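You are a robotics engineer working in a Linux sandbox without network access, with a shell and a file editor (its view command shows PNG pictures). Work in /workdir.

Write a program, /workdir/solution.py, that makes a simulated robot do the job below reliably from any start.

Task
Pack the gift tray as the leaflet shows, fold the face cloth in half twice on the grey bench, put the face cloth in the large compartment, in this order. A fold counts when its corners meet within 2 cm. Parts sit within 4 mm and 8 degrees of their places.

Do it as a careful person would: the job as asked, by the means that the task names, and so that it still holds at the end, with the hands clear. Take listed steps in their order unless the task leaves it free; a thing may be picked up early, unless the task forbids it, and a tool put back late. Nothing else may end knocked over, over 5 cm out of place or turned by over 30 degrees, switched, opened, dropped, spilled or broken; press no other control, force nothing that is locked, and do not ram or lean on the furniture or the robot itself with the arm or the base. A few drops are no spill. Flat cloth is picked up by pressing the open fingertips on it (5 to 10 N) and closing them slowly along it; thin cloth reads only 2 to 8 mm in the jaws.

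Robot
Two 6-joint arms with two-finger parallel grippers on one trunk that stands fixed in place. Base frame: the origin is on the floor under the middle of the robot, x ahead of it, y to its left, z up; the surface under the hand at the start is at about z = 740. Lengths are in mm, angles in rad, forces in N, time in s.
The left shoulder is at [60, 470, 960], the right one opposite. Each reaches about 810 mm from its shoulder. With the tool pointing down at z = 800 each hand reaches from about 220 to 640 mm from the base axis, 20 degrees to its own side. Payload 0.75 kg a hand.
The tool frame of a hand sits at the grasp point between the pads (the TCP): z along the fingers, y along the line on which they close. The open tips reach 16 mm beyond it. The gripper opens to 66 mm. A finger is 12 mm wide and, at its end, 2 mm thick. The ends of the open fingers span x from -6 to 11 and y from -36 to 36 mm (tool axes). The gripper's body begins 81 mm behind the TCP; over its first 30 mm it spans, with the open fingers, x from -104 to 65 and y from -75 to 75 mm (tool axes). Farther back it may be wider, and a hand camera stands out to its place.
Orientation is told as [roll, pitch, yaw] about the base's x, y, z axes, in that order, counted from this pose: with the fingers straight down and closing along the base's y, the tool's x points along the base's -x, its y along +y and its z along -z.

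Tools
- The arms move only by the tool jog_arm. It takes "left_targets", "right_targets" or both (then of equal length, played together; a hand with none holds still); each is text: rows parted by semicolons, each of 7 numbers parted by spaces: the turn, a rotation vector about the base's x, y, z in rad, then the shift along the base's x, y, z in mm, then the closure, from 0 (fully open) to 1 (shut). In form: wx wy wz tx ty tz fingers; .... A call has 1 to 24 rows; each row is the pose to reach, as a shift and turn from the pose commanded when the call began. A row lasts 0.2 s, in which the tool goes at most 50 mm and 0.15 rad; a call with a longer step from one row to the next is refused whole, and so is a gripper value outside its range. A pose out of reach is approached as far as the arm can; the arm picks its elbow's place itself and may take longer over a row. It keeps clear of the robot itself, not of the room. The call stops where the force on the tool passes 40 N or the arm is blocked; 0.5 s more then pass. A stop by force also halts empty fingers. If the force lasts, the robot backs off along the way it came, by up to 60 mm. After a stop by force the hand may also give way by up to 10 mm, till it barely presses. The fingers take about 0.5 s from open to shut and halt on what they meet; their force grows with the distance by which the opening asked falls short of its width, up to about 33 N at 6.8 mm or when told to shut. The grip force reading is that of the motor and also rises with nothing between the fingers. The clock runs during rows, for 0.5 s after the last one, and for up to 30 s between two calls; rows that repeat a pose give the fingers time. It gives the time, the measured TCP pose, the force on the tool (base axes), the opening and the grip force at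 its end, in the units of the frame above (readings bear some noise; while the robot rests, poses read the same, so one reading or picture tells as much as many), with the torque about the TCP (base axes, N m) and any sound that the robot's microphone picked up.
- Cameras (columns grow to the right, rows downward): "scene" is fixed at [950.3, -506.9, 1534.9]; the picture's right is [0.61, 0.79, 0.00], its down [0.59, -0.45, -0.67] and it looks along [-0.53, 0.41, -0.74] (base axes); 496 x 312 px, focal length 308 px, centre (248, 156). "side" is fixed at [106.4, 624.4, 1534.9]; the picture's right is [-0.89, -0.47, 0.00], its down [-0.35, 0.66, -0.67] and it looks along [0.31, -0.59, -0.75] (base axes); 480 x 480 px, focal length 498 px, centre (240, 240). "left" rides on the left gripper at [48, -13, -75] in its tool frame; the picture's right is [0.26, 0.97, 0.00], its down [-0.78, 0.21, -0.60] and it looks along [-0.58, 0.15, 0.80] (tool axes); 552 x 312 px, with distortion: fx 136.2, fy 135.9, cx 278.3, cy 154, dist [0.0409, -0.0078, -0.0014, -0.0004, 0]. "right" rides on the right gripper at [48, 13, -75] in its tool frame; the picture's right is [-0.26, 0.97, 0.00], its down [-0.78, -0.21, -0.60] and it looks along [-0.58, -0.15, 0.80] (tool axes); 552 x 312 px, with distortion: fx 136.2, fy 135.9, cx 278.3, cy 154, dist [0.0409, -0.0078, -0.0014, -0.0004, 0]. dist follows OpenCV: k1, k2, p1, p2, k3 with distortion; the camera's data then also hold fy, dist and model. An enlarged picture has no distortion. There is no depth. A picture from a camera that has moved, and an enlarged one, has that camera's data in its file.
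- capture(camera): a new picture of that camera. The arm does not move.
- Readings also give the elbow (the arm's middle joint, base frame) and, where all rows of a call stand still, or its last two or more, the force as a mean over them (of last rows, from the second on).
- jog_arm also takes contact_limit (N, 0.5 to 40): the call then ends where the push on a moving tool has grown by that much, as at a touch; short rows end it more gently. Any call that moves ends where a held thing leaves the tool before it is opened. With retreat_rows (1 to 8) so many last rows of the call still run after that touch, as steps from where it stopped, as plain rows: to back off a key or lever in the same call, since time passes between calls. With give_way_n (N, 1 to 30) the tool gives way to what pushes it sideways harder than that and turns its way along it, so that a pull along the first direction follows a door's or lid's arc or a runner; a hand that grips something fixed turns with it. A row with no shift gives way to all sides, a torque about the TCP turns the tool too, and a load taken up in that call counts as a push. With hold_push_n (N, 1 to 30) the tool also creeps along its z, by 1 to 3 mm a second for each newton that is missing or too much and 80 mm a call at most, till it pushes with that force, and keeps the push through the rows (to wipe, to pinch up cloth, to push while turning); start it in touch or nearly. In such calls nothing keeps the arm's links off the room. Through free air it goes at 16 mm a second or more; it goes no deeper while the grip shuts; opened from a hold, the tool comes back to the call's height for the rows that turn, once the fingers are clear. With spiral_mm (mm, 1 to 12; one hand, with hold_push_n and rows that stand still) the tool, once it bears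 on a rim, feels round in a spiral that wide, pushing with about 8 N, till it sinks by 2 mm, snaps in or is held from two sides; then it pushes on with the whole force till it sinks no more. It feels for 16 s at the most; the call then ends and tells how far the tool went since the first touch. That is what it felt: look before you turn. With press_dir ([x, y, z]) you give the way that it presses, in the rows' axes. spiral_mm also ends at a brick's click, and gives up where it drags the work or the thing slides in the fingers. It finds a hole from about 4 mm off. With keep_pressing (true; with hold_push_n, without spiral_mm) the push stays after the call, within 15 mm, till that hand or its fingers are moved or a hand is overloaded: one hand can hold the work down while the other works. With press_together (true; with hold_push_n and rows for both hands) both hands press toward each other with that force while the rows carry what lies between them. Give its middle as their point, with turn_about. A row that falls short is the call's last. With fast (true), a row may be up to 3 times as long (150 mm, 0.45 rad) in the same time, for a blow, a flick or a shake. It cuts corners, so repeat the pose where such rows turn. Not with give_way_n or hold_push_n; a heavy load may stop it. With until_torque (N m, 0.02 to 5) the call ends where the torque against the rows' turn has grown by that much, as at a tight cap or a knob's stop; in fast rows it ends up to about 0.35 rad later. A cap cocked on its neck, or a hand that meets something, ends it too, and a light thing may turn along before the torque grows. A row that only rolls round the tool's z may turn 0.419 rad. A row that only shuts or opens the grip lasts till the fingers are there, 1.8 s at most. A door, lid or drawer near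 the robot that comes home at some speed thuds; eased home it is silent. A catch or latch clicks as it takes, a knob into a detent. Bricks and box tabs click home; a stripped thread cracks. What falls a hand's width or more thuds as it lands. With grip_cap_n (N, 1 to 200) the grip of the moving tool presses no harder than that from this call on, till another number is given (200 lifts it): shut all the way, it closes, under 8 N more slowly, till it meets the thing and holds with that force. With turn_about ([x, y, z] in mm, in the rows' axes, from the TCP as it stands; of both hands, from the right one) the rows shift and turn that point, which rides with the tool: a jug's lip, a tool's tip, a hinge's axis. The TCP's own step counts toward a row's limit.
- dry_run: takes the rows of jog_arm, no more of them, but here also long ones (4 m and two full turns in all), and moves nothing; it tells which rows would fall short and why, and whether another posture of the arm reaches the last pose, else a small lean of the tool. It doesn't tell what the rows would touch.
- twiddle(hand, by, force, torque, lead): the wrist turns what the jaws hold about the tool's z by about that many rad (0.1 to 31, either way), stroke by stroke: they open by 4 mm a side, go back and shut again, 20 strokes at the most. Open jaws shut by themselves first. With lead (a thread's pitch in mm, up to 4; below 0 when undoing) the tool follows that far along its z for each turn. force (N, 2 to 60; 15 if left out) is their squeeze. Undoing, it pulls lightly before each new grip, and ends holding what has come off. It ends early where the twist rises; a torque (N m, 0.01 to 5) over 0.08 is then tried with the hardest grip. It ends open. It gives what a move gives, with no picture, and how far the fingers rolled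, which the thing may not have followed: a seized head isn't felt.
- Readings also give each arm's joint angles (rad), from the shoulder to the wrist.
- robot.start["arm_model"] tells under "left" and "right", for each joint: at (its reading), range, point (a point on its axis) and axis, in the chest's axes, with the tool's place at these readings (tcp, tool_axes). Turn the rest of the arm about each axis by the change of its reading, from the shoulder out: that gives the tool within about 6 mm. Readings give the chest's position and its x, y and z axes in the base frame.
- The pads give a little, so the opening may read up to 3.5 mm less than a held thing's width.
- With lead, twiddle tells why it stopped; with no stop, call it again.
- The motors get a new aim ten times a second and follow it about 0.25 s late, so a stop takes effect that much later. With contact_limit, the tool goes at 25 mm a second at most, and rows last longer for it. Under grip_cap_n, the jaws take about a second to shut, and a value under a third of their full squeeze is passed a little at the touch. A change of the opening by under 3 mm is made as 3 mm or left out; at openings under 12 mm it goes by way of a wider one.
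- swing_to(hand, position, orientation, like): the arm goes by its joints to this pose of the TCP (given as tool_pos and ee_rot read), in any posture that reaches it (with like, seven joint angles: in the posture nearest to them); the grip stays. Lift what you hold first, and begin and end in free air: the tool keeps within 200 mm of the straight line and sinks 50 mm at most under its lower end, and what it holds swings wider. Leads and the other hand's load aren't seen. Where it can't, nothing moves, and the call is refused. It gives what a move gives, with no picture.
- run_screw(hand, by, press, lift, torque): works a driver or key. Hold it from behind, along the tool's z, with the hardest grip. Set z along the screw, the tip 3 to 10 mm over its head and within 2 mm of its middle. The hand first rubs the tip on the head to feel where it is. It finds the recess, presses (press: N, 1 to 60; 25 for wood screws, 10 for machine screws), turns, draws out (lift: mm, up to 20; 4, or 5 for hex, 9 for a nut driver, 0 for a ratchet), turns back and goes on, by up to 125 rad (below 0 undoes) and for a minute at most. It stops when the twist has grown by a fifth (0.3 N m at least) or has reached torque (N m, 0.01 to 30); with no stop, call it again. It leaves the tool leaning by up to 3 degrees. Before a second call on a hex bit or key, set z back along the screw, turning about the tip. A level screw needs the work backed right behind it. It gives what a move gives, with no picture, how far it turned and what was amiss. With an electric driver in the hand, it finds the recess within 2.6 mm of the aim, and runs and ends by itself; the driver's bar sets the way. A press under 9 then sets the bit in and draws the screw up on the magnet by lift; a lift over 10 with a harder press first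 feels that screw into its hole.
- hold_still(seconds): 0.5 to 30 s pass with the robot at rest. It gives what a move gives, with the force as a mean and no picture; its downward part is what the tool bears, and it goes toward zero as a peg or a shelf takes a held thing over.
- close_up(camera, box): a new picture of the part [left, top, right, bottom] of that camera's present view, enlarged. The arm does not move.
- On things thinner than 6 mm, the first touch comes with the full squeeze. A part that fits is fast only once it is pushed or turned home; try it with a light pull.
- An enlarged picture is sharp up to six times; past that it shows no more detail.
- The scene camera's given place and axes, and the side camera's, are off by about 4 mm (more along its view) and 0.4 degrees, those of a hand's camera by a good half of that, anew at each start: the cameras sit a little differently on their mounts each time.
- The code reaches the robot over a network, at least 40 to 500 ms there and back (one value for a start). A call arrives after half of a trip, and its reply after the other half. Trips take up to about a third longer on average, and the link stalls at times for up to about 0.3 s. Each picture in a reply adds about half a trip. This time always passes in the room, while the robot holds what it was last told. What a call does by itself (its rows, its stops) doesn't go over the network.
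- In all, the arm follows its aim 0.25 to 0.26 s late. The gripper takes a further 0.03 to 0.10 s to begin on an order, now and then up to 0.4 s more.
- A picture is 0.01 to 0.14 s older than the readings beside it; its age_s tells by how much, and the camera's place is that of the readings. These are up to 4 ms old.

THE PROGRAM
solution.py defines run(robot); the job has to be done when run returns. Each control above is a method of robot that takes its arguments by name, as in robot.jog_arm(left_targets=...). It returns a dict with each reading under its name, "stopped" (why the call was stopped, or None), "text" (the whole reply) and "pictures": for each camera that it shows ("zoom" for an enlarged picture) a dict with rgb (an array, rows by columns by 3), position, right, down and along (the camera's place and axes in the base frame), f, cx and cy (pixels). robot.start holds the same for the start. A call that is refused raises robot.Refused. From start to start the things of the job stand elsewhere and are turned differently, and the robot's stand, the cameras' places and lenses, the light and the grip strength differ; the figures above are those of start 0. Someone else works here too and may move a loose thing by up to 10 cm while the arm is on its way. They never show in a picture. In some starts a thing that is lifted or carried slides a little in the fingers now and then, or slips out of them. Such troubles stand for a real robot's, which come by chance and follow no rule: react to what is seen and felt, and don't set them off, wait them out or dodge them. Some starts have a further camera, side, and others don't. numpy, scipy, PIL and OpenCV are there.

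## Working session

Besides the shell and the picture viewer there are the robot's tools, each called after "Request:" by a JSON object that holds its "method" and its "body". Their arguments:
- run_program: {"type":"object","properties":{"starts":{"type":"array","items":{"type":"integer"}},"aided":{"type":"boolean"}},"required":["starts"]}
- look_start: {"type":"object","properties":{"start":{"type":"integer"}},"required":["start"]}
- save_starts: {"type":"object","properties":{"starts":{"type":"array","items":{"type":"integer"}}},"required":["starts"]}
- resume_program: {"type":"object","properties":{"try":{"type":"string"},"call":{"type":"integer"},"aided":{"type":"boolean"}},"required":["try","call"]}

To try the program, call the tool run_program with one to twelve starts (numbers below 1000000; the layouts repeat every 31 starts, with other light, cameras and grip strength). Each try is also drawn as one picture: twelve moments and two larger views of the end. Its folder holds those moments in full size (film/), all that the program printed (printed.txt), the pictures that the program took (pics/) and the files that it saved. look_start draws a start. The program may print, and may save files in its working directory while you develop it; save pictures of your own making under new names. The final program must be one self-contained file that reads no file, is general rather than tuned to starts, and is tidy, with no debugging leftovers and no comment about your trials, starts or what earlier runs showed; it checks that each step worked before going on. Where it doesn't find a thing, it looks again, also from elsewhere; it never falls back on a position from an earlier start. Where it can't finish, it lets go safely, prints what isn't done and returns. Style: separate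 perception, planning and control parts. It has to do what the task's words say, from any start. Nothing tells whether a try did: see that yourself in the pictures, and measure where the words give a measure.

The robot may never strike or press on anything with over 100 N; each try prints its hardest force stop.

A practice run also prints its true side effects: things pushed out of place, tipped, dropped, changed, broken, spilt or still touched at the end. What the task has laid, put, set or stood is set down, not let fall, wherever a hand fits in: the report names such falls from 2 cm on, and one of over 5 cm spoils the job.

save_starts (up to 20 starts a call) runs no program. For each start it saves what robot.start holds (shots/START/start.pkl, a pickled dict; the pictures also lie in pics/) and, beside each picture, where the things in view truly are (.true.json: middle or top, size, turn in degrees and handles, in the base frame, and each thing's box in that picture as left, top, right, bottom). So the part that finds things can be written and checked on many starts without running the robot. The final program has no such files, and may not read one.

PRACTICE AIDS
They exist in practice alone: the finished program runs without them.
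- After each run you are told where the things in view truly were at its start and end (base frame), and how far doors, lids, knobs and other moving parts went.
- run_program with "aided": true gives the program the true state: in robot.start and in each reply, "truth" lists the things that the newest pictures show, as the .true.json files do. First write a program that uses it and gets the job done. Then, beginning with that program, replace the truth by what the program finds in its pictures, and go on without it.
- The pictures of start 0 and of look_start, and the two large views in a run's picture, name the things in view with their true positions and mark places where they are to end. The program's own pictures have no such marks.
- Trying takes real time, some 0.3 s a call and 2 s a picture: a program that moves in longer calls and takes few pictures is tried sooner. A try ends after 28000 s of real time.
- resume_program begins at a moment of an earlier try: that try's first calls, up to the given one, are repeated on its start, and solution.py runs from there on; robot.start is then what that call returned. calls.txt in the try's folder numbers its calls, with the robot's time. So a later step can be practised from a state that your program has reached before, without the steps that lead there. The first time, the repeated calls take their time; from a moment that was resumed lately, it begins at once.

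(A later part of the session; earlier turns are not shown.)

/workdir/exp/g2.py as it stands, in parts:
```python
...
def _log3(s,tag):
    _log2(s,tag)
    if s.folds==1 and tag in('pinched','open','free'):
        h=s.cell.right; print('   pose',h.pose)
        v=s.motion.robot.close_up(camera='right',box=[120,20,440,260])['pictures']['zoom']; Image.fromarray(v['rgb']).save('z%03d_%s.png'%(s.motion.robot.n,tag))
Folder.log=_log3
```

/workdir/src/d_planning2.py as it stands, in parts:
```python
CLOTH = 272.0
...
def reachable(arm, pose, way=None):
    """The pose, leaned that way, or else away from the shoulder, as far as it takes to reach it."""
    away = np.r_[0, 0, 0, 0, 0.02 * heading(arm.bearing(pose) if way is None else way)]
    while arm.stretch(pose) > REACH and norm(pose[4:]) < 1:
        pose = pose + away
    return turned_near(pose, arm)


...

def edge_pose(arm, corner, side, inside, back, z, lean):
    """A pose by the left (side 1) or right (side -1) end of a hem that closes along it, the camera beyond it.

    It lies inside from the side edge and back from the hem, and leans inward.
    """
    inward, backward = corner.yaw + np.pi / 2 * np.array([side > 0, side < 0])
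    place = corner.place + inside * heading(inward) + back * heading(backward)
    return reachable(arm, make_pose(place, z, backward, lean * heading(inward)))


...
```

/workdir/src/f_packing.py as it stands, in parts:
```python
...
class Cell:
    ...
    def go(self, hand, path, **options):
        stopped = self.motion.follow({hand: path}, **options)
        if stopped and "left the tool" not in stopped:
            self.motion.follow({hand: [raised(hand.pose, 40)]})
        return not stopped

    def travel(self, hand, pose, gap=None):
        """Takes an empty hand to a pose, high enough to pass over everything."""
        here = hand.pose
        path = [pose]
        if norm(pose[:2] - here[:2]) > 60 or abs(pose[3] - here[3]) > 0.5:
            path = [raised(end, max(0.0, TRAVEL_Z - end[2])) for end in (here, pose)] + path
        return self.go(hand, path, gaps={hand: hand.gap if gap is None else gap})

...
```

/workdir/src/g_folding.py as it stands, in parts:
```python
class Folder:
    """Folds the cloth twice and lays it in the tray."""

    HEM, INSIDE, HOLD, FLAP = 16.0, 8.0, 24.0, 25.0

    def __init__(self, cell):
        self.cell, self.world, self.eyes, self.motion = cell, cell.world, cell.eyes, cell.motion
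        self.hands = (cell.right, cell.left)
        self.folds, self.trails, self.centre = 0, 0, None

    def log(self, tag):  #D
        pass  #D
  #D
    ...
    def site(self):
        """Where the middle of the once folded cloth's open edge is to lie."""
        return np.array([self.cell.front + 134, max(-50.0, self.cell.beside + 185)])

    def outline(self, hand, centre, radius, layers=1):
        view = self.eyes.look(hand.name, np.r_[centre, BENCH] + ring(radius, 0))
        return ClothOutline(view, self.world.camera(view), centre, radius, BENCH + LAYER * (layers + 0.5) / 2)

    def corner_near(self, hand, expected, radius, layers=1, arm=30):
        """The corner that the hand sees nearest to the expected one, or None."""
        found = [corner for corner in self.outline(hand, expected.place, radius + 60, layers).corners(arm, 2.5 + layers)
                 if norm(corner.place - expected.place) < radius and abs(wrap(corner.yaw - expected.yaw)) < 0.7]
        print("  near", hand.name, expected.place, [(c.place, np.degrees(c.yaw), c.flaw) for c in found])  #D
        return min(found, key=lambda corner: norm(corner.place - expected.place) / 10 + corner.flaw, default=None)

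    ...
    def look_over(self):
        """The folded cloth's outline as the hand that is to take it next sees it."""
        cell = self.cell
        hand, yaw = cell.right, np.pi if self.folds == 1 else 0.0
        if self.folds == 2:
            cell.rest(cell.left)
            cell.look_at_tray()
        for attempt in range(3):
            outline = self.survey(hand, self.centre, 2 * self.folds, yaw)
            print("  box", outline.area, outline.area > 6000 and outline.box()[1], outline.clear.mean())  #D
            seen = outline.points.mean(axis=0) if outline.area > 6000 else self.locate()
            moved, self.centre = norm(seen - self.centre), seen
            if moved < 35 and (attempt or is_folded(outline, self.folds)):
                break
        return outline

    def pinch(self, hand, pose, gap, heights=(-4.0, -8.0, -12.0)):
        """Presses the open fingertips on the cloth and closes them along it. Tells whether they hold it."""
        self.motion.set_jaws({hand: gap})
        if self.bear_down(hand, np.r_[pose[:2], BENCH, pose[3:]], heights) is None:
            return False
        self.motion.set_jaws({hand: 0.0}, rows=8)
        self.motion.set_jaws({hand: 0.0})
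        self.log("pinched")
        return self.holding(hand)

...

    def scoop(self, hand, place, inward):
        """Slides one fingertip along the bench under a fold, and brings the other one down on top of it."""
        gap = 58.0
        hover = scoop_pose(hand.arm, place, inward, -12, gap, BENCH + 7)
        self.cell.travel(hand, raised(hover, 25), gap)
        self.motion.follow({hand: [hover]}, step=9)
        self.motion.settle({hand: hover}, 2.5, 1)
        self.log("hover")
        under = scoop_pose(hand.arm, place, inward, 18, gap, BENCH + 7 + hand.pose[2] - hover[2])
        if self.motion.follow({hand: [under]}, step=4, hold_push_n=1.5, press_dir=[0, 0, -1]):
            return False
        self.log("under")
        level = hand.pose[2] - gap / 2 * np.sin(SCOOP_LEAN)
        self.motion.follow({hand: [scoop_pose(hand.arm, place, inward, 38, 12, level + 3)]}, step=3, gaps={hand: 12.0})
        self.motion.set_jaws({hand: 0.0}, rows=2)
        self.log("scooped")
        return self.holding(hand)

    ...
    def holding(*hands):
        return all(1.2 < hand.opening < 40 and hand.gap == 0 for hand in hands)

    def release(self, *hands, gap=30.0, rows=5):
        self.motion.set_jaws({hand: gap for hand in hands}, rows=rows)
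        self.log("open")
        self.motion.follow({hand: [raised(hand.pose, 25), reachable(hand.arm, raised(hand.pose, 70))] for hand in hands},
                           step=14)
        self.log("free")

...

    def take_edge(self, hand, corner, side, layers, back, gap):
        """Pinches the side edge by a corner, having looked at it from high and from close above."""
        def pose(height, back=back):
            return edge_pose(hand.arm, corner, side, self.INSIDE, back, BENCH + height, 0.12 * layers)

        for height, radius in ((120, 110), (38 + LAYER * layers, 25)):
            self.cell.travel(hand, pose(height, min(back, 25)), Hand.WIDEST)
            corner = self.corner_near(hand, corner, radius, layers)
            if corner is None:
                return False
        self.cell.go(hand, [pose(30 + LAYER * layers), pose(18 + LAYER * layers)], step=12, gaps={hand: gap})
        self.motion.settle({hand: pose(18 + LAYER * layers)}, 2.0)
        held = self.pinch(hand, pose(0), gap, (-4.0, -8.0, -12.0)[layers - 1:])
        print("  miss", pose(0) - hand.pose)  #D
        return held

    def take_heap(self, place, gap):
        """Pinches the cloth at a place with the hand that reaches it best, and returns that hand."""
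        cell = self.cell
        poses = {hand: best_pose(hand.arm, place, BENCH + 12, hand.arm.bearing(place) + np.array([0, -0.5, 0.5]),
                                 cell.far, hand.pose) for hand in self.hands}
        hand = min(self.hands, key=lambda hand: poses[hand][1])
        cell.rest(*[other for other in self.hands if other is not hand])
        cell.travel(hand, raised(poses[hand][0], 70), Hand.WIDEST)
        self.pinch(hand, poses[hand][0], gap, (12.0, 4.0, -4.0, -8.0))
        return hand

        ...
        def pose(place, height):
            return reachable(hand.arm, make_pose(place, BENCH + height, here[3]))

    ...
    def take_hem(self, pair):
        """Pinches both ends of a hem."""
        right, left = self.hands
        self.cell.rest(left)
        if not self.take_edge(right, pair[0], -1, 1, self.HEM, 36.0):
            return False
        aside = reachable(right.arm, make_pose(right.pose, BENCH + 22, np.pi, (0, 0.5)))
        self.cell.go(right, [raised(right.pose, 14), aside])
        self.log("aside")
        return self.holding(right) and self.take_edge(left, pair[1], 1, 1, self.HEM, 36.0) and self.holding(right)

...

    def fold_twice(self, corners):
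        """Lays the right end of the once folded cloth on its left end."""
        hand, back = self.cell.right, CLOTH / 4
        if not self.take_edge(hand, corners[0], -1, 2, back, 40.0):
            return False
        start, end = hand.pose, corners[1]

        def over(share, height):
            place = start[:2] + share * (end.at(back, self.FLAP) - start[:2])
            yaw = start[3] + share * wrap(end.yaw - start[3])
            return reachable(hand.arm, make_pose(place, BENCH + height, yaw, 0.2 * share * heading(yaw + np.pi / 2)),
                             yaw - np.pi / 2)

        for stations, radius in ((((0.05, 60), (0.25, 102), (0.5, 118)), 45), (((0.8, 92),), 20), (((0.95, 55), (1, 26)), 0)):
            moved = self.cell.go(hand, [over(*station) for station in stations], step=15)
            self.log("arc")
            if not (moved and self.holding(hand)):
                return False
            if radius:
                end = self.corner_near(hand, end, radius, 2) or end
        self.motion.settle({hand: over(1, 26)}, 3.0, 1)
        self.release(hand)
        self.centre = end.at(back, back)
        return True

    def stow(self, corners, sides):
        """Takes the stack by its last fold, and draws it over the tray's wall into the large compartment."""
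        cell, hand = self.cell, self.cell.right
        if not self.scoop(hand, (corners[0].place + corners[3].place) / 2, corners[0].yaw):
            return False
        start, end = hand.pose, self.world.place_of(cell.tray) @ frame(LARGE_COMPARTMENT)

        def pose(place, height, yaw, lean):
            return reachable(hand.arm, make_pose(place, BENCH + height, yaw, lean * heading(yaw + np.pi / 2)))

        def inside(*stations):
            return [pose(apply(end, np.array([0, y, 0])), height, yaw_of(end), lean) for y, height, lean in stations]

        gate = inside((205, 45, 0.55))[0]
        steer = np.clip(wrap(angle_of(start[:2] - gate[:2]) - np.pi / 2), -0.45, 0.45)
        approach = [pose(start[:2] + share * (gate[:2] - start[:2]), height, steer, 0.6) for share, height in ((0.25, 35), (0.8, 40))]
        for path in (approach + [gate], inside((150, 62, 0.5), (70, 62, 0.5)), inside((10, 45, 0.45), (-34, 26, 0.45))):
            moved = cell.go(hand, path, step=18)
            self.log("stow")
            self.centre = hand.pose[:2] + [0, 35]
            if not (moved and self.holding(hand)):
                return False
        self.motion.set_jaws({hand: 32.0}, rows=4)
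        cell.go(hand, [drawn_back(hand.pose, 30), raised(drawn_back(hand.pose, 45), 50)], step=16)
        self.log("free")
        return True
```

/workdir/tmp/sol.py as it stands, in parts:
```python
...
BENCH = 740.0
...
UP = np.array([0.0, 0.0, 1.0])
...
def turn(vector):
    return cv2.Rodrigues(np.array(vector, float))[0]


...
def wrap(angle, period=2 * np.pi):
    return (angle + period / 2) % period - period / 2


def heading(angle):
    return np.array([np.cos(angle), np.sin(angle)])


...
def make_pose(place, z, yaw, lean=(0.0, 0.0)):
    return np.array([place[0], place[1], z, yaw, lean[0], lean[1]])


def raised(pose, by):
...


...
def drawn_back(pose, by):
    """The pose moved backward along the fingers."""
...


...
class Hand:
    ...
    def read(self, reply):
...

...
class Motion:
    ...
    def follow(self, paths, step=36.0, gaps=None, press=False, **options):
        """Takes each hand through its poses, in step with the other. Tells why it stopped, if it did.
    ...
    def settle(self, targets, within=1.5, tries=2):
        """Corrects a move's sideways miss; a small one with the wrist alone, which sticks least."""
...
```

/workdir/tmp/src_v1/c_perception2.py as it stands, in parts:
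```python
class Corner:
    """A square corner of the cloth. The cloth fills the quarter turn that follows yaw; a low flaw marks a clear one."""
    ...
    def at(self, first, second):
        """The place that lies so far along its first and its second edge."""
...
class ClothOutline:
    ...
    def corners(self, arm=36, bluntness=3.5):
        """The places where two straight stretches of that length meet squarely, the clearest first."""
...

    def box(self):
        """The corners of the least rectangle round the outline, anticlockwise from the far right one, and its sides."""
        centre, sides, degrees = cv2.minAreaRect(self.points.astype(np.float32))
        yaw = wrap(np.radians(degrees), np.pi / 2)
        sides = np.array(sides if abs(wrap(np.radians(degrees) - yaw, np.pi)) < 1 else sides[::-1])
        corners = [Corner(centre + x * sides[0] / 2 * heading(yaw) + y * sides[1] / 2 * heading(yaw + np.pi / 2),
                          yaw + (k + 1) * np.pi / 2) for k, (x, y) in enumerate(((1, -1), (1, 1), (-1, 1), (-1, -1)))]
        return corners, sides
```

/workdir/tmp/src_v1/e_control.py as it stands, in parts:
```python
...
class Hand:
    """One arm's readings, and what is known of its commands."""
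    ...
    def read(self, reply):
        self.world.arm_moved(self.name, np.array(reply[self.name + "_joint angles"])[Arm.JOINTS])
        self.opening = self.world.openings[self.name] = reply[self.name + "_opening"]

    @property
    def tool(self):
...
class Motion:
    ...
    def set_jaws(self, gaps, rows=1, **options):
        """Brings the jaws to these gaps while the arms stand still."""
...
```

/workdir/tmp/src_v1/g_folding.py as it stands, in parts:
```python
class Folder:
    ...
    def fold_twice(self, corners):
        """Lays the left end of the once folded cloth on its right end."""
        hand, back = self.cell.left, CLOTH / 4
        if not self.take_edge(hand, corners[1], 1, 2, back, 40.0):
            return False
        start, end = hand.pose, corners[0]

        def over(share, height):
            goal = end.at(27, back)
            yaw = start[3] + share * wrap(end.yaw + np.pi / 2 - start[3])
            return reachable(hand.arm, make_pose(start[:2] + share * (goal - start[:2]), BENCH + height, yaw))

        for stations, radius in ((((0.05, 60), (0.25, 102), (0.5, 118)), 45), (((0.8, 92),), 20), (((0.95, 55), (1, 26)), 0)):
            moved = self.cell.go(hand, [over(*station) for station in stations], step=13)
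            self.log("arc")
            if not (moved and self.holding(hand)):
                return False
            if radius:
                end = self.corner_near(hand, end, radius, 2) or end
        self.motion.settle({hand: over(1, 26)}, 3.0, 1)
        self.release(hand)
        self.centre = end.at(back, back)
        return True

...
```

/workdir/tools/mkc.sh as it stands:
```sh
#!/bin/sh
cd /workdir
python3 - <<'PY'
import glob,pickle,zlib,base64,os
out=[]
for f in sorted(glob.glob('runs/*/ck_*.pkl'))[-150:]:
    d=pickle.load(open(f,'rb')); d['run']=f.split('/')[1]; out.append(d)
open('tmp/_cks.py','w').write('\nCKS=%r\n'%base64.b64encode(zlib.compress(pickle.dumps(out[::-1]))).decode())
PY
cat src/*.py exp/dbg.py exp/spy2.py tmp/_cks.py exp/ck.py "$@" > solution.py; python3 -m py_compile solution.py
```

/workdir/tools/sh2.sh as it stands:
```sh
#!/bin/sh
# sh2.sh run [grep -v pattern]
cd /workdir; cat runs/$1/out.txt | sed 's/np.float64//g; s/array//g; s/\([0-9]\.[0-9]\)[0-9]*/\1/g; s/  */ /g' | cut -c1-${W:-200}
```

```bash
cd /workdir/runs/042_start14; python3 ../../tools/mont.py 4 330 z019_STATE1.png z029_pinched.png z037_open.png z039_free.png z046_STATE2.png z053_scooped.png z056_stow.png z058_stow.png z060_stow.png z064_STATE2.png; cd /workdir; cat tools/mont.py | head -20; ls -la tmp/m.png
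```

```text
#!/usr/bin/env python3
"""mont.py cols height files... -> tmp/m.png"""
import sys, os
from PIL import Image, ImageDraw
cols, h = int(sys.argv[1]), int(sys.argv[2]); fs=sys.argv[3:]
ims=[]
for f in fs:
    i=Image.open(f).convert('RGB'); i=i.resize((int(i.width*h/i.height),h),Image.LANCZOS)
    d=ImageDraw.Draw(i); n=os.path.basename(f)[:-4]; d.rectangle([0,0,6*len(n)+4,11],fill=(0,0,0)); d.text((2,0),n,fill=(255,255,0)); ims.append(i)
rows=[ims[k:k+cols] for k in range(0,len(ims),cols)]
W=Image.new('RGB',(max(sum(i.width for i in r) for r in rows),h*len(rows)))
for k,r in enumerate(rows):
    x=0
    for i in r: W.paste(i,(x,k*h)); x+=i.width
W.save('/workdir/tmp/m.png')
-rw-r--r-- 1 agent agent 1762688 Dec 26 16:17 tmp/m.png
```

View /workdir/tmp/m.png

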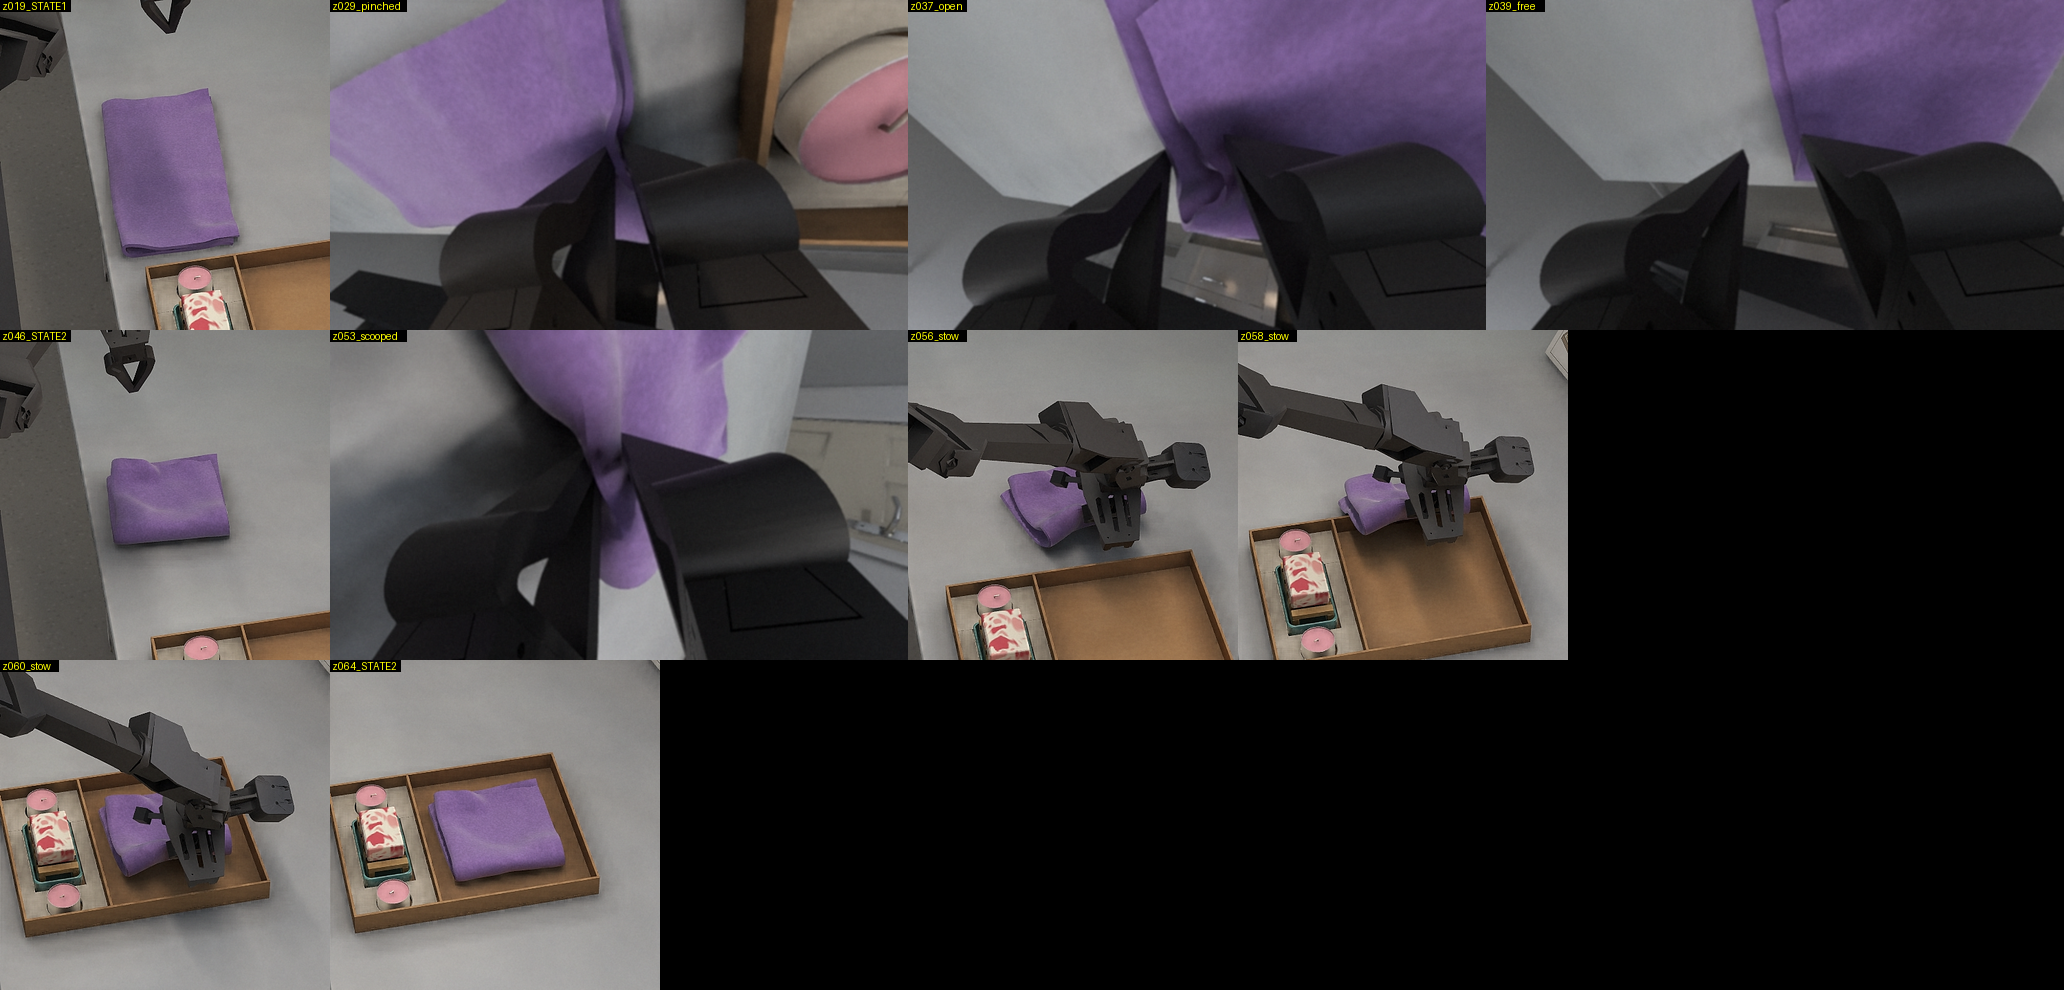

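```bash
cd /workdir; cp -r src tmp/src_A; python3 - <<'E'
p='src/g_folding.py'; s=open(p).read()
s=s.replace('''max(-50.0, self.cell.beside + 185)])''','''150.0])''')
s=s.replace('''        hand, yaw = cell.right, np.pi if self.folds == 1 else 0.0
''','''        hand, yaw = cell.left if self.folds == 1 else cell.right, 0.0
''')
s=s.replace('''            return edge_pose(hand.arm, corner, side, self.INSIDE, back, BENCH + height, 0.12 * layers)
''','''            return edge_pose(hand.arm, corner, side, self.INSIDE, back, BENCH + height, 0.12 * layers, np.pi * (layers - 1))
''')
s=s.replace("pose(height, min(back, 25))","pose(height)").replace("def pose(height, back=back):","def pose(height):")
s=s.replace('''(-4.0, -8.0, -12.0)[layers - 1:])''','''(-4.0, -8.0, -12.0) if layers == 1 else (-1.0, -5.0, -9.0))''')
s=s.replace('''        hand, back = self.cell.right, CLOTH / 4
''','''        hand, back = self.cell.left, CLOTH / 4
''')
s=s.replace('''            yaw = start[3] + share * wrap(end.yaw - start[3])
            return reachable(hand.arm, make_pose(place, BENCH + height, yaw, 0.2 * share * heading(yaw + np.pi / 2)),
                             yaw - np.pi / 2)
''','''            yaw = start[3] + share * wrap(end.yaw - start[3], np.pi)
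            return reachable(hand.arm, make_pose(place, BENCH + height, yaw, (1 - share) * start[4:] + 0.55 * share * heading(yaw - np.pi / 2)))
''')
s=s.replace('''        self.motion.settle({hand: over(1, 26)}, 3.0, 1)
        self.release(hand)
''','''        self.motion.settle({hand: over(1, 26)}, 3.0, 1)
        self.motion.follow({hand: [raised(hand.pose, 5)]}, step=1.5, gaps={hand: 24.0})
        self.log("open")
        self.cell.go(hand, [drawn_back(hand.pose, 35), raised(drawn_back(hand.pose, 40), 40)], step=14)
        self.log("free")
''')
open(p,'w').write(s)
p='src/d_planning2.py'; s=open(p).read()
s=s.replace("def edge_pose(arm, corner, side, inside, back, z, lean):","def edge_pose(arm, corner, side, inside, back, z, lean, turned):")
s=s.replace("return reachable(arm, make_pose(place, z, backward, lean * heading(inward)))","return reachable(arm, make_pose(place, z, backward + turned, lean * heading(inward)), 0.0 if turned else None)")
open(p,'w').write(s)
E
sed -i "s/h=s.cell.right; print('   pose',h.pose)/h=min(s.hands,key=lambda h:h.pose[2]); print('   pose',h.pose)/; s/close_up(camera='right',box=\[120/close_up(camera=h.name,box=[120/" exp/g2.py; tools/mkc.sh exp/g2.py
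```

```text
(no output)
```

Request:
{"method": "resume_program", "body": {"try": "020_start14", "call": 379, "aided": true}}

```text
start 14: the program ran to its end; ended at 532 s after 32 calls; force stops 0; side effects: none; picture: runs/043_start14/film.png
truly, at the start (base frame, mm): soap dish middle [422.0, 76.0, 749.0], turned -70.0 degrees; slatted rack middle [348.0, 407.0, 751.0], turned -141.0 degrees; guest soap middle [583.0, 315.0, 751.0], turned 39.0 degrees; tea light middle [414.0, 229.0, 752.0], turned -108.0 degrees; tea light middle [451.0, 541.0, 752.0], turned 50.0 degrees; face cloth middle [582.0, 5.0, 763.0], its own corners [[588.0, 81.0, 746.0], [537.0, -3.0, 743.0], [613.0, -132.0, 743.0], [651.0, 85.0, 744.0]], 31% lying open; grey bench top [682.0, -2.0, 740.0], turned -90.0 degrees; large compartment top [527.0, -302.0, 744.0], turned -90.0 degrees; gift tray middle [477.0, -302.0, 754.0], turned -90.0 degrees
truly, at the end (base frame, mm): soap dish middle [372.0, -302.0, 753.0], turned -90.0 degrees; slatted rack middle [374.0, -301.0, 759.0], turned 90.0 degrees; guest soap middle [373.0, -302.0, 782.0], turned -90.0 degrees; tea light middle [373.0, -382.0, 756.0], turned -140.0 degrees; tea light middle [374.0, -221.0, 756.0], turned -9.0 degrees; face cloth middle [379.0, 119.0, 746.0], its own corners [[442.0, 258.0, 744.0], [442.0, -18.0, 743.0], [449.0, -15.0, 751.0], [440.0, 259.0, 755.0]], 51% lying open; grey bench top [682.0, -2.0, 740.0], turned -90.0 degrees; large compartment top [517.0, -301.0, 744.0], turned -90.0 degrees; gift tray middle [467.0, -301.0, 754.0], turned -90.0 degrees
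```

```bash
cd /workdir; tools/sh2.sh 043_start14 | tail -n +13; cd runs/043_start14; python3 ../../tools/mont.py 3 270 o0[12]?_left.jpg o03?_left.jpg z*pinched.png z*open.png z*free.png z*STATE2.png
```

```text
open n12 t494 [[446, 274, 744], [432, 0, 744], [436, 10, 757], [430, 262, 776]] 0.5 776.0 | l [428.6 248.6 756.1] o29.8 Fz0 | r [418. 31.9 756.7] o29.8 Fz2
free n13 t496 [[446, 274, 744], [433, -1, 743], [439, 2, 751], [444, 275, 756]] 0.5 758.0 | l [430.2 250.8 822.8] o29.8 Fz-4 | r [417.4 29.9 815. ] o29.8 Fz-4
CHECKPOINT once own call 14 t 497.3
 box 39629.0 [143.1 286.2 ] 0.9
STATE1 n19 t511 [[446, 274, 744], [433, -1, 743], [439, 2, 751], [444, 275, 756]] 0.5 758.0 | l [355.1 138.5 989.6] o63.8 Fz-4 | r [ 299.3 -288.7 1038.4] o29.8 Fz-0
 near left [441.0 -2.4 ] [(([447.1, 5.8]), (102.4), (1.7))]
 near left [447.1 5.8] [(([448.4 , 9.5]), (110.6), (1.5))]
down n28 t521 [[446, 274, 744], [434, -1, 743], [440, 2, 752], [444, 275, 756]] 0.5 758.0 | l [386. -10.7 744.1] o39.8 Fz4 | r [ 299.4 -289.2 1039.3] o29.8 Fz0
pinched n30 t528 [[442, 258, 744], [440, -17, 743], [447, -15, 750], [440, 259, 755]] 0.5 758.0 | l [386.9 -9.8 744.4] o1.9 Fz5 | r [ 299.2 -289.3 1039.9] o29.8 Fz-1
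 pose [386.8 -9.7 744.4 0.3 0.2 0.2 ]
 miss [-4.9 2.8 -4.4 -0.0 -0.0 0.0]
arc n32 t532 [[442, 258, 744], [442, -18, 743], [449, -15, 751], [440, 259, 755]] 0.5 758.0 | l [387.4 121.5 860.9] o0.0 Fz-1 | r [ 299.1 -289.4 1039.9] o29.8 Fz-0
Traceback (most recent call last):
 File "solution.py", line 1968, in run
 try: f(cell,stage)
 ~^^^^^^^^^^^^
 File "solution.py", line 1979, in run
 o=f.look_over(); f.log('STATE1'); assert f.fold_twice(o.box()[0]); f.folds=2
 ~~~~~~~~~~~~^^^^^^^^^^^^
AssertionError
real 135 sim 532Traceback (most recent call last):
  File "/workdir/runs/043_start14/../../tools/mont.py", line 8, in <module>
    i=Image.open(f).convert('RGB'); i=i.resize((int(i.width*h/i.height),h),Image.LANCZOS)
      ~~~~~~~~~~^^^
    fp = builtins.open(filename, "rb")
FileNotFoundError: [Errno 2] No such file or directory: 'o03?_left.jpg'
```

View /workdir/tmp/m.png

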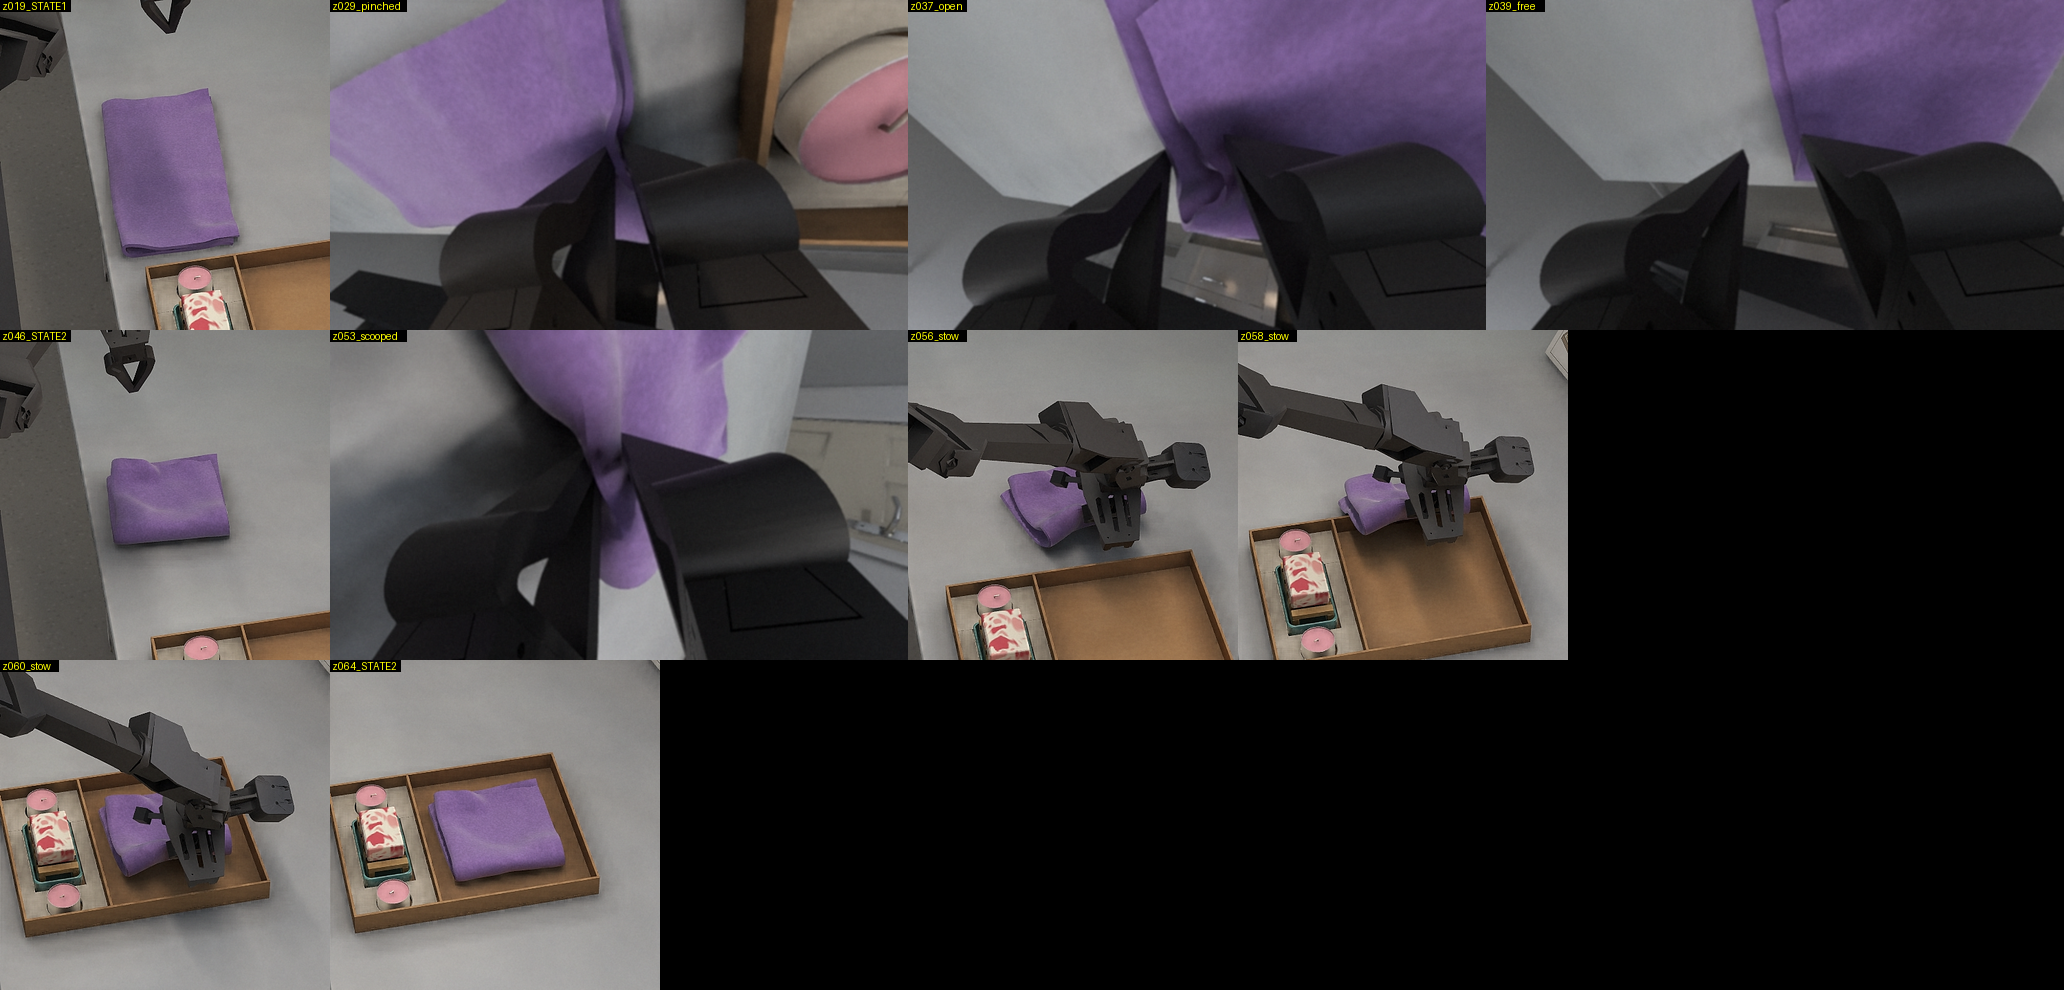

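```bash
cd /workdir; python3 - <<'E'
p='src/c_perception2.py'; s=open(p).read()
s=s.replace('''    def box(self):''','''    def fitted(self, corner, stretches, reach):
        """The corner, shifted so that these stretches of its first and second edge lie on the outline."""
        along, place = (self.points[self.clear] - corner.place) @ turn(UP * corner.yaw)[:2, :2], corner.place
        for axis, (low, high) in enumerate(stretches):
            offsets = along[(low < along[:, axis]) & (along[:, axis] < high) & (abs(along[:, 1 - axis]) < reach), 1 - axis]
            if len(offsets) > 12:
                place = place + np.median(offsets) * heading(corner.yaw + (1 - axis) * np.pi / 2)
        return Corner(place, corner.yaw)

    def box(self):''')
open(p,'w').write(s)
p='src/e_control.py'; s=open(p).read()
s=s.replace('''        self.opening = self.world.openings[self.name] = reply[self.name + "_opening"]
''','''        self.opening = self.world.openings[self.name] = reply[self.name + "_opening"]
        self.push = reply[self.name + "_wrist_force"][2]
''')
open(p,'w').write(s)
p='src/g_folding.py'; s=open(p).read()
a=s.index('    def pinch('); b=s.index('    def scoop(')
s=s[:a]+'''    def pinch(self, hand, pose, gap, height=-2.0):
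        """Presses the open fingertips on the cloth and closes them along it. Tells whether they hold it."""
        self.motion.set_jaws({hand: gap})
        free = hand.push
        while height > -13:
            if self.motion.follow({hand: [np.r_[pose[:2], BENCH + height, pose[3:]]]}, step=8, press=True):
                return False
            self.log("down")
            lacking = self.PRESS - (hand.push - free)
            if lacking < 2 or hand.pose[2] - BENCH - height > 11:
                break
            height -= np.clip(lacking / 2, 2, 5)
        self.motion.set_jaws({hand: 0.0}, rows=8)
        self.motion.set_jaws({hand: 0.0})
        self.log("pinched")
        return self.holding(hand)

'''+s[b:]
s=s.replace("HEM, INSIDE, HOLD, FLAP = 16.0, 8.0, 24.0, 25.0","HEM, INSIDE, HOLD, FLAP = 16.0, 8.0, 24.0, 25.0\n    PRESS = 11.0")
s=s.replace("gap, (12.0, 4.0, -4.0, -8.0))","gap, 10.0)")
a=s.index('    def take_edge('); b=s.index('    def take_heap(')
s=s[:a]+'''    def take_edge(self, hand, corner, side):
        """Pinches the side edge by a corner, having looked at it from high and from close above."""
        def pose(height):
            return edge_pose(hand.arm, corner, side, self.INSIDE, self.HEM, BENCH + height, 0.12, 0.0)

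        for height, radius in ((120, 110), (44, 25)):
            self.cell.travel(hand, pose(height), Hand.WIDEST)
            corner = self.corner_near(hand, corner, radius)
            if corner is None:
                return False
        return self.pinch_at(hand, pose(0), 24, 36.0)

    def pinch_at(self, hand, pose, hover, gap):
        self.cell.go(hand, [raised(pose, hover + 12), raised(pose, hover)], step=12, gaps={hand: gap})
        self.motion.settle({hand: raised(pose, hover)}, 2.0)
        held = self.pinch(hand, pose, gap)
        print("  miss", pose - hand.pose)  #D
        return held

'''+s[b:]
s=s.replace("self.take_edge(right, pair[0], -1, 1, self.HEM, 36.0)","self.take_edge(right, pair[0], -1)").replace("self.take_edge(left, pair[1], 1, 1, self.HEM, 36.0)","self.take_edge(left, pair[1], 1)")
a=s.index('    def fold_twice('); b=s.index('    def stow(')
s=s[:a]+'''    def fold_twice(self, corners):
        """Lays the right end of the once folded cloth on its left end."""
        hand, back = (self.cell.left if VAR == "D" else self.cell.right), CLOTH / 4
        first, last = corners[:2]
        turned = np.pi * (VAR == "D")

        def grip(height):
            return edge_pose(hand.arm, first, -1, self.INSIDE, back, BENCH + height, 0.24, turned)

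        for height, reach in ((120, 30), (50, 12)):
            self.cell.travel(hand, grip(height), Hand.WIDEST)
            first = self.outline(hand, first.at(20, 40), 100, 2).fitted(first, ((25, 70), (35, 100)), reach)
            print("  first", first.place, np.degrees(first.yaw))  #D
        if not self.pinch_at(hand, grip(0), 30, 40.0):
            return False
        start = hand.pose
        back = (start[:2] - first.place) @ heading(first.yaw + np.pi / 2)

        def over(share, height):
            place = start[:2] + share * (last.at(back, self.FLAP) - start[:2])
            lean = (1 - share) * start[4:] - (0.55 if VAR == "D" else 0.2) * share * heading(first.yaw)
            return reachable(hand.arm, make_pose(place, BENCH + height, start[3], lean), first.yaw if VAR == "A" else None)

        for stations, reach in ((((0.05, 60), (0.25, 102), (0.5, 118)), 30), (((0.8, 92),), 12), (((0.95, 55), (1, 26)), 0)):
            moved = self.cell.go(hand, [over(*station) for station in stations], step=15)
            self.log("arc")
            if not (moved and self.holding(hand)):
                return False
            if reach:
                last = self.outline(hand, last.at(40, 20), 100, 2).fitted(last, ((35, 100), (15, 50)), reach)
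                print("  last", last.place)  #D
        self.motion.settle({hand: over(1, 26)}, 3.0, 1)
        if VAR == "D":
            self.motion.follow({hand: [raised(hand.pose, 5)]}, step=1.5, gaps={hand: 24.0})
            self.log("open")
            self.cell.go(hand, [drawn_back(hand.pose, 35), raised(drawn_back(hand.pose, 40), 40)], step=14)
        else:
            self.motion.follow({hand: [raised(hand.pose, 6) + np.r_[14 * heading(first.yaw), 0, 0, 0, 0]]}, step=3, gaps={hand: 30.0})
            self.log("open")
            self.cell.go(hand, [raised(hand.pose, 30), raised(hand.pose, 70)], step=14)
        self.log("free")
        self.centre = last.at(back, back)
        return True

'''+s[b:]
s=s.replace("150.0])","150.0 if VAR == 'D' else max(-50.0, self.cell.beside + 185)])")
s=s.replace("hand, yaw = cell.left if self.folds == 1 else cell.right, 0.0","hand, yaw = (cell.left if self.folds == 1 and VAR == 'D' else cell.right), np.pi * (VAR == 'A' and self.folds == 1)")
open(p,'w').write(s)
E
cat > tools/var.sh <<'E'
#!/bin/sh
cd /workdir; echo "$1" > tmp/_var.py; tools/mkc.sh exp/g2.py tmp/_var.py
E
chmod +x tools/var.sh; tools/var.sh "VAR='D'"
```

```text
(no output)
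```

Request:
{"method": "resume_program", "body": {"try": "020_start14", "call": 379, "aided": true}}

```text
start 14: the program ran to its end; ended at 576 s after 66 calls; force stops 0; side effects: none; picture: runs/044_start14/film.png
truly, at the start (base frame, mm): soap dish middle [422.0, 76.0, 749.0], turned -70.0 degrees; slatted rack middle [348.0, 407.0, 751.0], turned -141.0 degrees; guest soap middle [583.0, 315.0, 751.0], turned 39.0 degrees; tea light middle [414.0, 229.0, 752.0], turned -108.0 degrees; tea light middle [451.0, 541.0, 752.0], turned 50.0 degrees; face cloth middle [582.0, 5.0, 763.0], its own corners [[588.0, 81.0, 746.0], [537.0, -3.0, 743.0], [613.0, -132.0, 743.0], [651.0, 85.0, 744.0]], 31% lying open; grey bench top [682.0, -2.0, 740.0], turned -90.0 degrees; large compartment top [527.0, -302.0, 744.0], turned -90.0 degrees; gift tray middle [477.0, -302.0, 754.0], turned -90.0 degrees
truly, at the end (base frame, mm): soap dish middle [372.0, -302.0, 753.0], turned -90.0 degrees; slatted rack middle [374.0, -301.0, 759.0], turned 90.0 degrees; guest soap middle [373.0, -302.0, 782.0], turned -90.0 degrees; tea light middle [373.0, -382.0, 756.0], turned -140.0 degrees; tea light middle [374.0, -221.0, 756.0], turned -9.0 degrees; face cloth middle [516.0, -304.0, 756.0], its own corners [[583.0, -233.0, 748.0], [579.0, -253.0, 767.0], [573.0, -231.0, 763.0], [581.0, -233.0, 757.0]], 26% lying open; grey bench top [682.0, -2.0, 740.0], turned -90.0 degrees; large compartment top [517.0, -301.0, 744.0], turned -90.0 degrees; gift tray middle [467.0, -301.0, 754.0], turned -90.0 degrees
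```

```bash
cd /workdir; tools/sh2.sh 044_start14 | tail -n +14 | sed 's/| [lr] \[ *29[0-9][^|]*//; s/| [lr] \[ *300[^|]*//'; tools/var.sh "VAR='A'"
```

```text
free n13 t496 [[447, 276, 744], [437, 1, 743], [442, 3, 751], [444, 277, 756]] 0.5 758.0 | l [431.3 254.1 823.7] o29.8 Fz-4 | r [421.8 31.8 815.5] o29.8 Fz-3
CHECKPOINT once own call 14 t 497.4
 box 39508.0 [142.3 286.0] 0.9
STATE1 n19 t512 [[447, 276, 744], [437, 1, 743], [442, 3, 751], [444, 277, 756]] 0.5 758.0 | l [355.6 141. 989.1] o63.8 Fz-3 
 first [441.5 1.6] 89.4
 first [442.2 1.2] 89.4
down n27 t519 [[447, 276, 744], [437, 1, 743], [442, 3, 752], [444, 277, 756]] 0.5 758.0 | l [376.5 8.3 742.9] o39.8 Fz8 
down n28 t520 [[447, 276, 744], [437, 1, 743], [442, 3, 752], [444, 277, 756]] 0.5 758.0 | l [376.9 7.7 744. ] o40.0 Fz7 
down n29 t521 [[447, 276, 744], [437, 1, 743], [442, 3, 752], [444, 277, 756]] 0.5 758.0 | l [376.5 7.6 743.3] o39.4 Fz10 
pinched n31 t524 [[444, 259, 744], [432, -15, 746], [437, -13, 760], [441, 260, 756]] 0.4 770.0 | l [376.7 5.8 743.3] o6.8 Fz10 
 pose [376.6 5.8 743.2 -0. 0.1 0.2]
 miss [-2.3 4.0 -3.2 -0.0 -0.0 0.0]
arc n33 t528 [[444, 259, 744], [436, 140, 862], [442, 154, 867], [441, 260, 755]] 0.2 879.0 | l [380. 131. 856.8] o4.9 Fz-2 
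 last [441.7 263.7]
arc n35 t531 [444, 259, 744] rel [[-3, 1, 11], [-15, -49, 88], [-11, -34, 88]] 0.2 867.0 SPREAD 51 | l [376.3 192.8 836.3] o4.4 Fz-2 
 last [441.7 261.4]
arc n37 t533 [445, 260, 744] rel [[-3, 0, 8], [-10, 4, 16], [-7, -18, 23]] 0.2 808.0 SPREAD 22 | l [379.2 236.6 768.6] o4.4 Fz2 
open n39 t535 [445, 260, 744] rel [[-3, 0, 8], [-10, 3, 17], [-13, -13, 18]] 0.2 795.0 SPREAD 18 | l [372.9 237.4 771.8] o24.5 Fz-4 
 pose [372.8 237.4 771.8 -0. -0.0 -0.5]
free n41 t537 [445, 260, 744] rel [[-3, 0, 8], [-10, 4, 14], [-12, -13, 18]] 0.2 785.0 SPREAD 18 | l [374.9 258.6 846.4] o24.5 Fz-4 
 pose [374.9 258.5 846.4 -0. -0.0 -0.5]
CHECKPOINT twice own call 43 t 538.7
 fit n46 right [' tray'] q=[0.7] surprise 0 err [4.4 4.8 0.1]
 box 20962.0 [152.8 146.7] 1.0
STATE2 n48 t547 [445, 260, 744] rel [[-3, 0, 8], [-10, 4, 14], [-12, -13, 18]] 0.2 785.0 SPREAD 18 | r [316.3 103.6 958.3] o65.6 Fz-3
hover n51 t551 [445, 260, 744] rel [[-3, 0, 8], [-10, 4, 14], [-12, -13, 18]] 0.2 785.0 SPREAD 18 | r [377.5 130.1 771.2] o58.7 Fz4
under n52 t554 [445, 260, 744] rel [[-3, 0, 8], [-10, 4, 14], [-12, -13, 18]] 0.2 784.0 SPREAD 18 | r [377.5 157.9 764.9] o58.7 Fz4
scooped n54 t558 [443, 265, 744] rel [[-2, 1, 8], [-9, 5, 14], [-10, -13, 19]] 0.2 782.0 SPREAD 18 | r [375.7 167.1 752.1] o12.8 Fz4
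stow n57 t564 [561, 11, 744] rel [[-3, 0, 9], [-11, 1, 15], [-5, -18, 19]] 0.2 797.0 SPREAD 20 | r [516.7 -92.4 772.9] o9.5 Fz-4
stow n59 t567 [584, -140, 743] rel [[-2, 1, 6], [-10, 3, 11], [-6, -13, 29]] 0.2 829.0 SPREAD 16 | r [ 522. -225. 805.7] o9.5 Fz-4
stow n61 t570 [583, -233, 748] rel [[-2, 0, 9], [-10, 2, 15], [-5, -18, 19]] 0.2 798.0 SPREAD 21 | r [ 525.3 -329.2 774.7] o9.5 Fz2
free n64 t573 [583, -233, 748] rel [[-2, 0, 9], [-10, 2, 15], [-4, -20, 19]] 0.2 783.0 SPREAD 23 | r [ 524.4 -350.7 859.1] o32.1 Fz-5
STATE2 n65 t576 [583, -233, 748] rel [[-2, 0, 9], [-10, 2, 15], [-4, -20, 19]] 0.2 783.0 SPREAD 23 
real 250 sim 576
```

Request:
{"method": "resume_program", "body": {"try": "020_start14", "call": 379, "aided": true}}

```text
start 14: the program ran to its end; ended at 584 s after 64 calls; force stops 1, the hardest at 40 N; side effects: none; picture: runs/045_start14/film.png
truly, at the start (base frame, mm): soap dish middle [422.0, 76.0, 749.0], turned -70.0 degrees; slatted rack middle [348.0, 407.0, 751.0], turned -141.0 degrees; guest soap middle [583.0, 315.0, 751.0], turned 39.0 degrees; tea light middle [414.0, 229.0, 752.0], turned -108.0 degrees; tea light middle [451.0, 541.0, 752.0], turned 50.0 degrees; face cloth middle [582.0, 5.0, 763.0], its own corners [[588.0, 81.0, 746.0], [537.0, -3.0, 743.0], [613.0, -132.0, 743.0], [651.0, 85.0, 744.0]], 31% lying open; grey bench top [682.0, -2.0, 740.0], turned -90.0 degrees; large compartment top [527.0, -302.0, 744.0], turned -90.0 degrees; gift tray middle [477.0, -302.0, 754.0], turned -90.0 degrees
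truly, at the end (base frame, mm): soap dish middle [372.0, -302.0, 753.0], turned -90.0 degrees; slatted rack middle [374.0, -301.0, 759.0], turned 90.0 degrees; guest soap middle [373.0, -302.0, 782.0], turned -90.0 degrees; tea light middle [373.0, -382.0, 756.0], turned -140.0 degrees; tea light middle [374.0, -221.0, 756.0], turned -9.0 degrees; face cloth middle [523.0, -304.0, 757.0], its own corners [[587.0, -241.0, 747.0], [598.0, -254.0, 767.0], [592.0, -232.0, 763.0], [586.0, -241.0, 753.0]], 27% lying open; grey bench top [682.0, -2.0, 740.0], turned -90.0 degrees; large compartment top [517.0, -301.0, 744.0], turned -90.0 degrees; gift tray middle [467.0, -301.0, 754.0], turned -90.0 degrees
```

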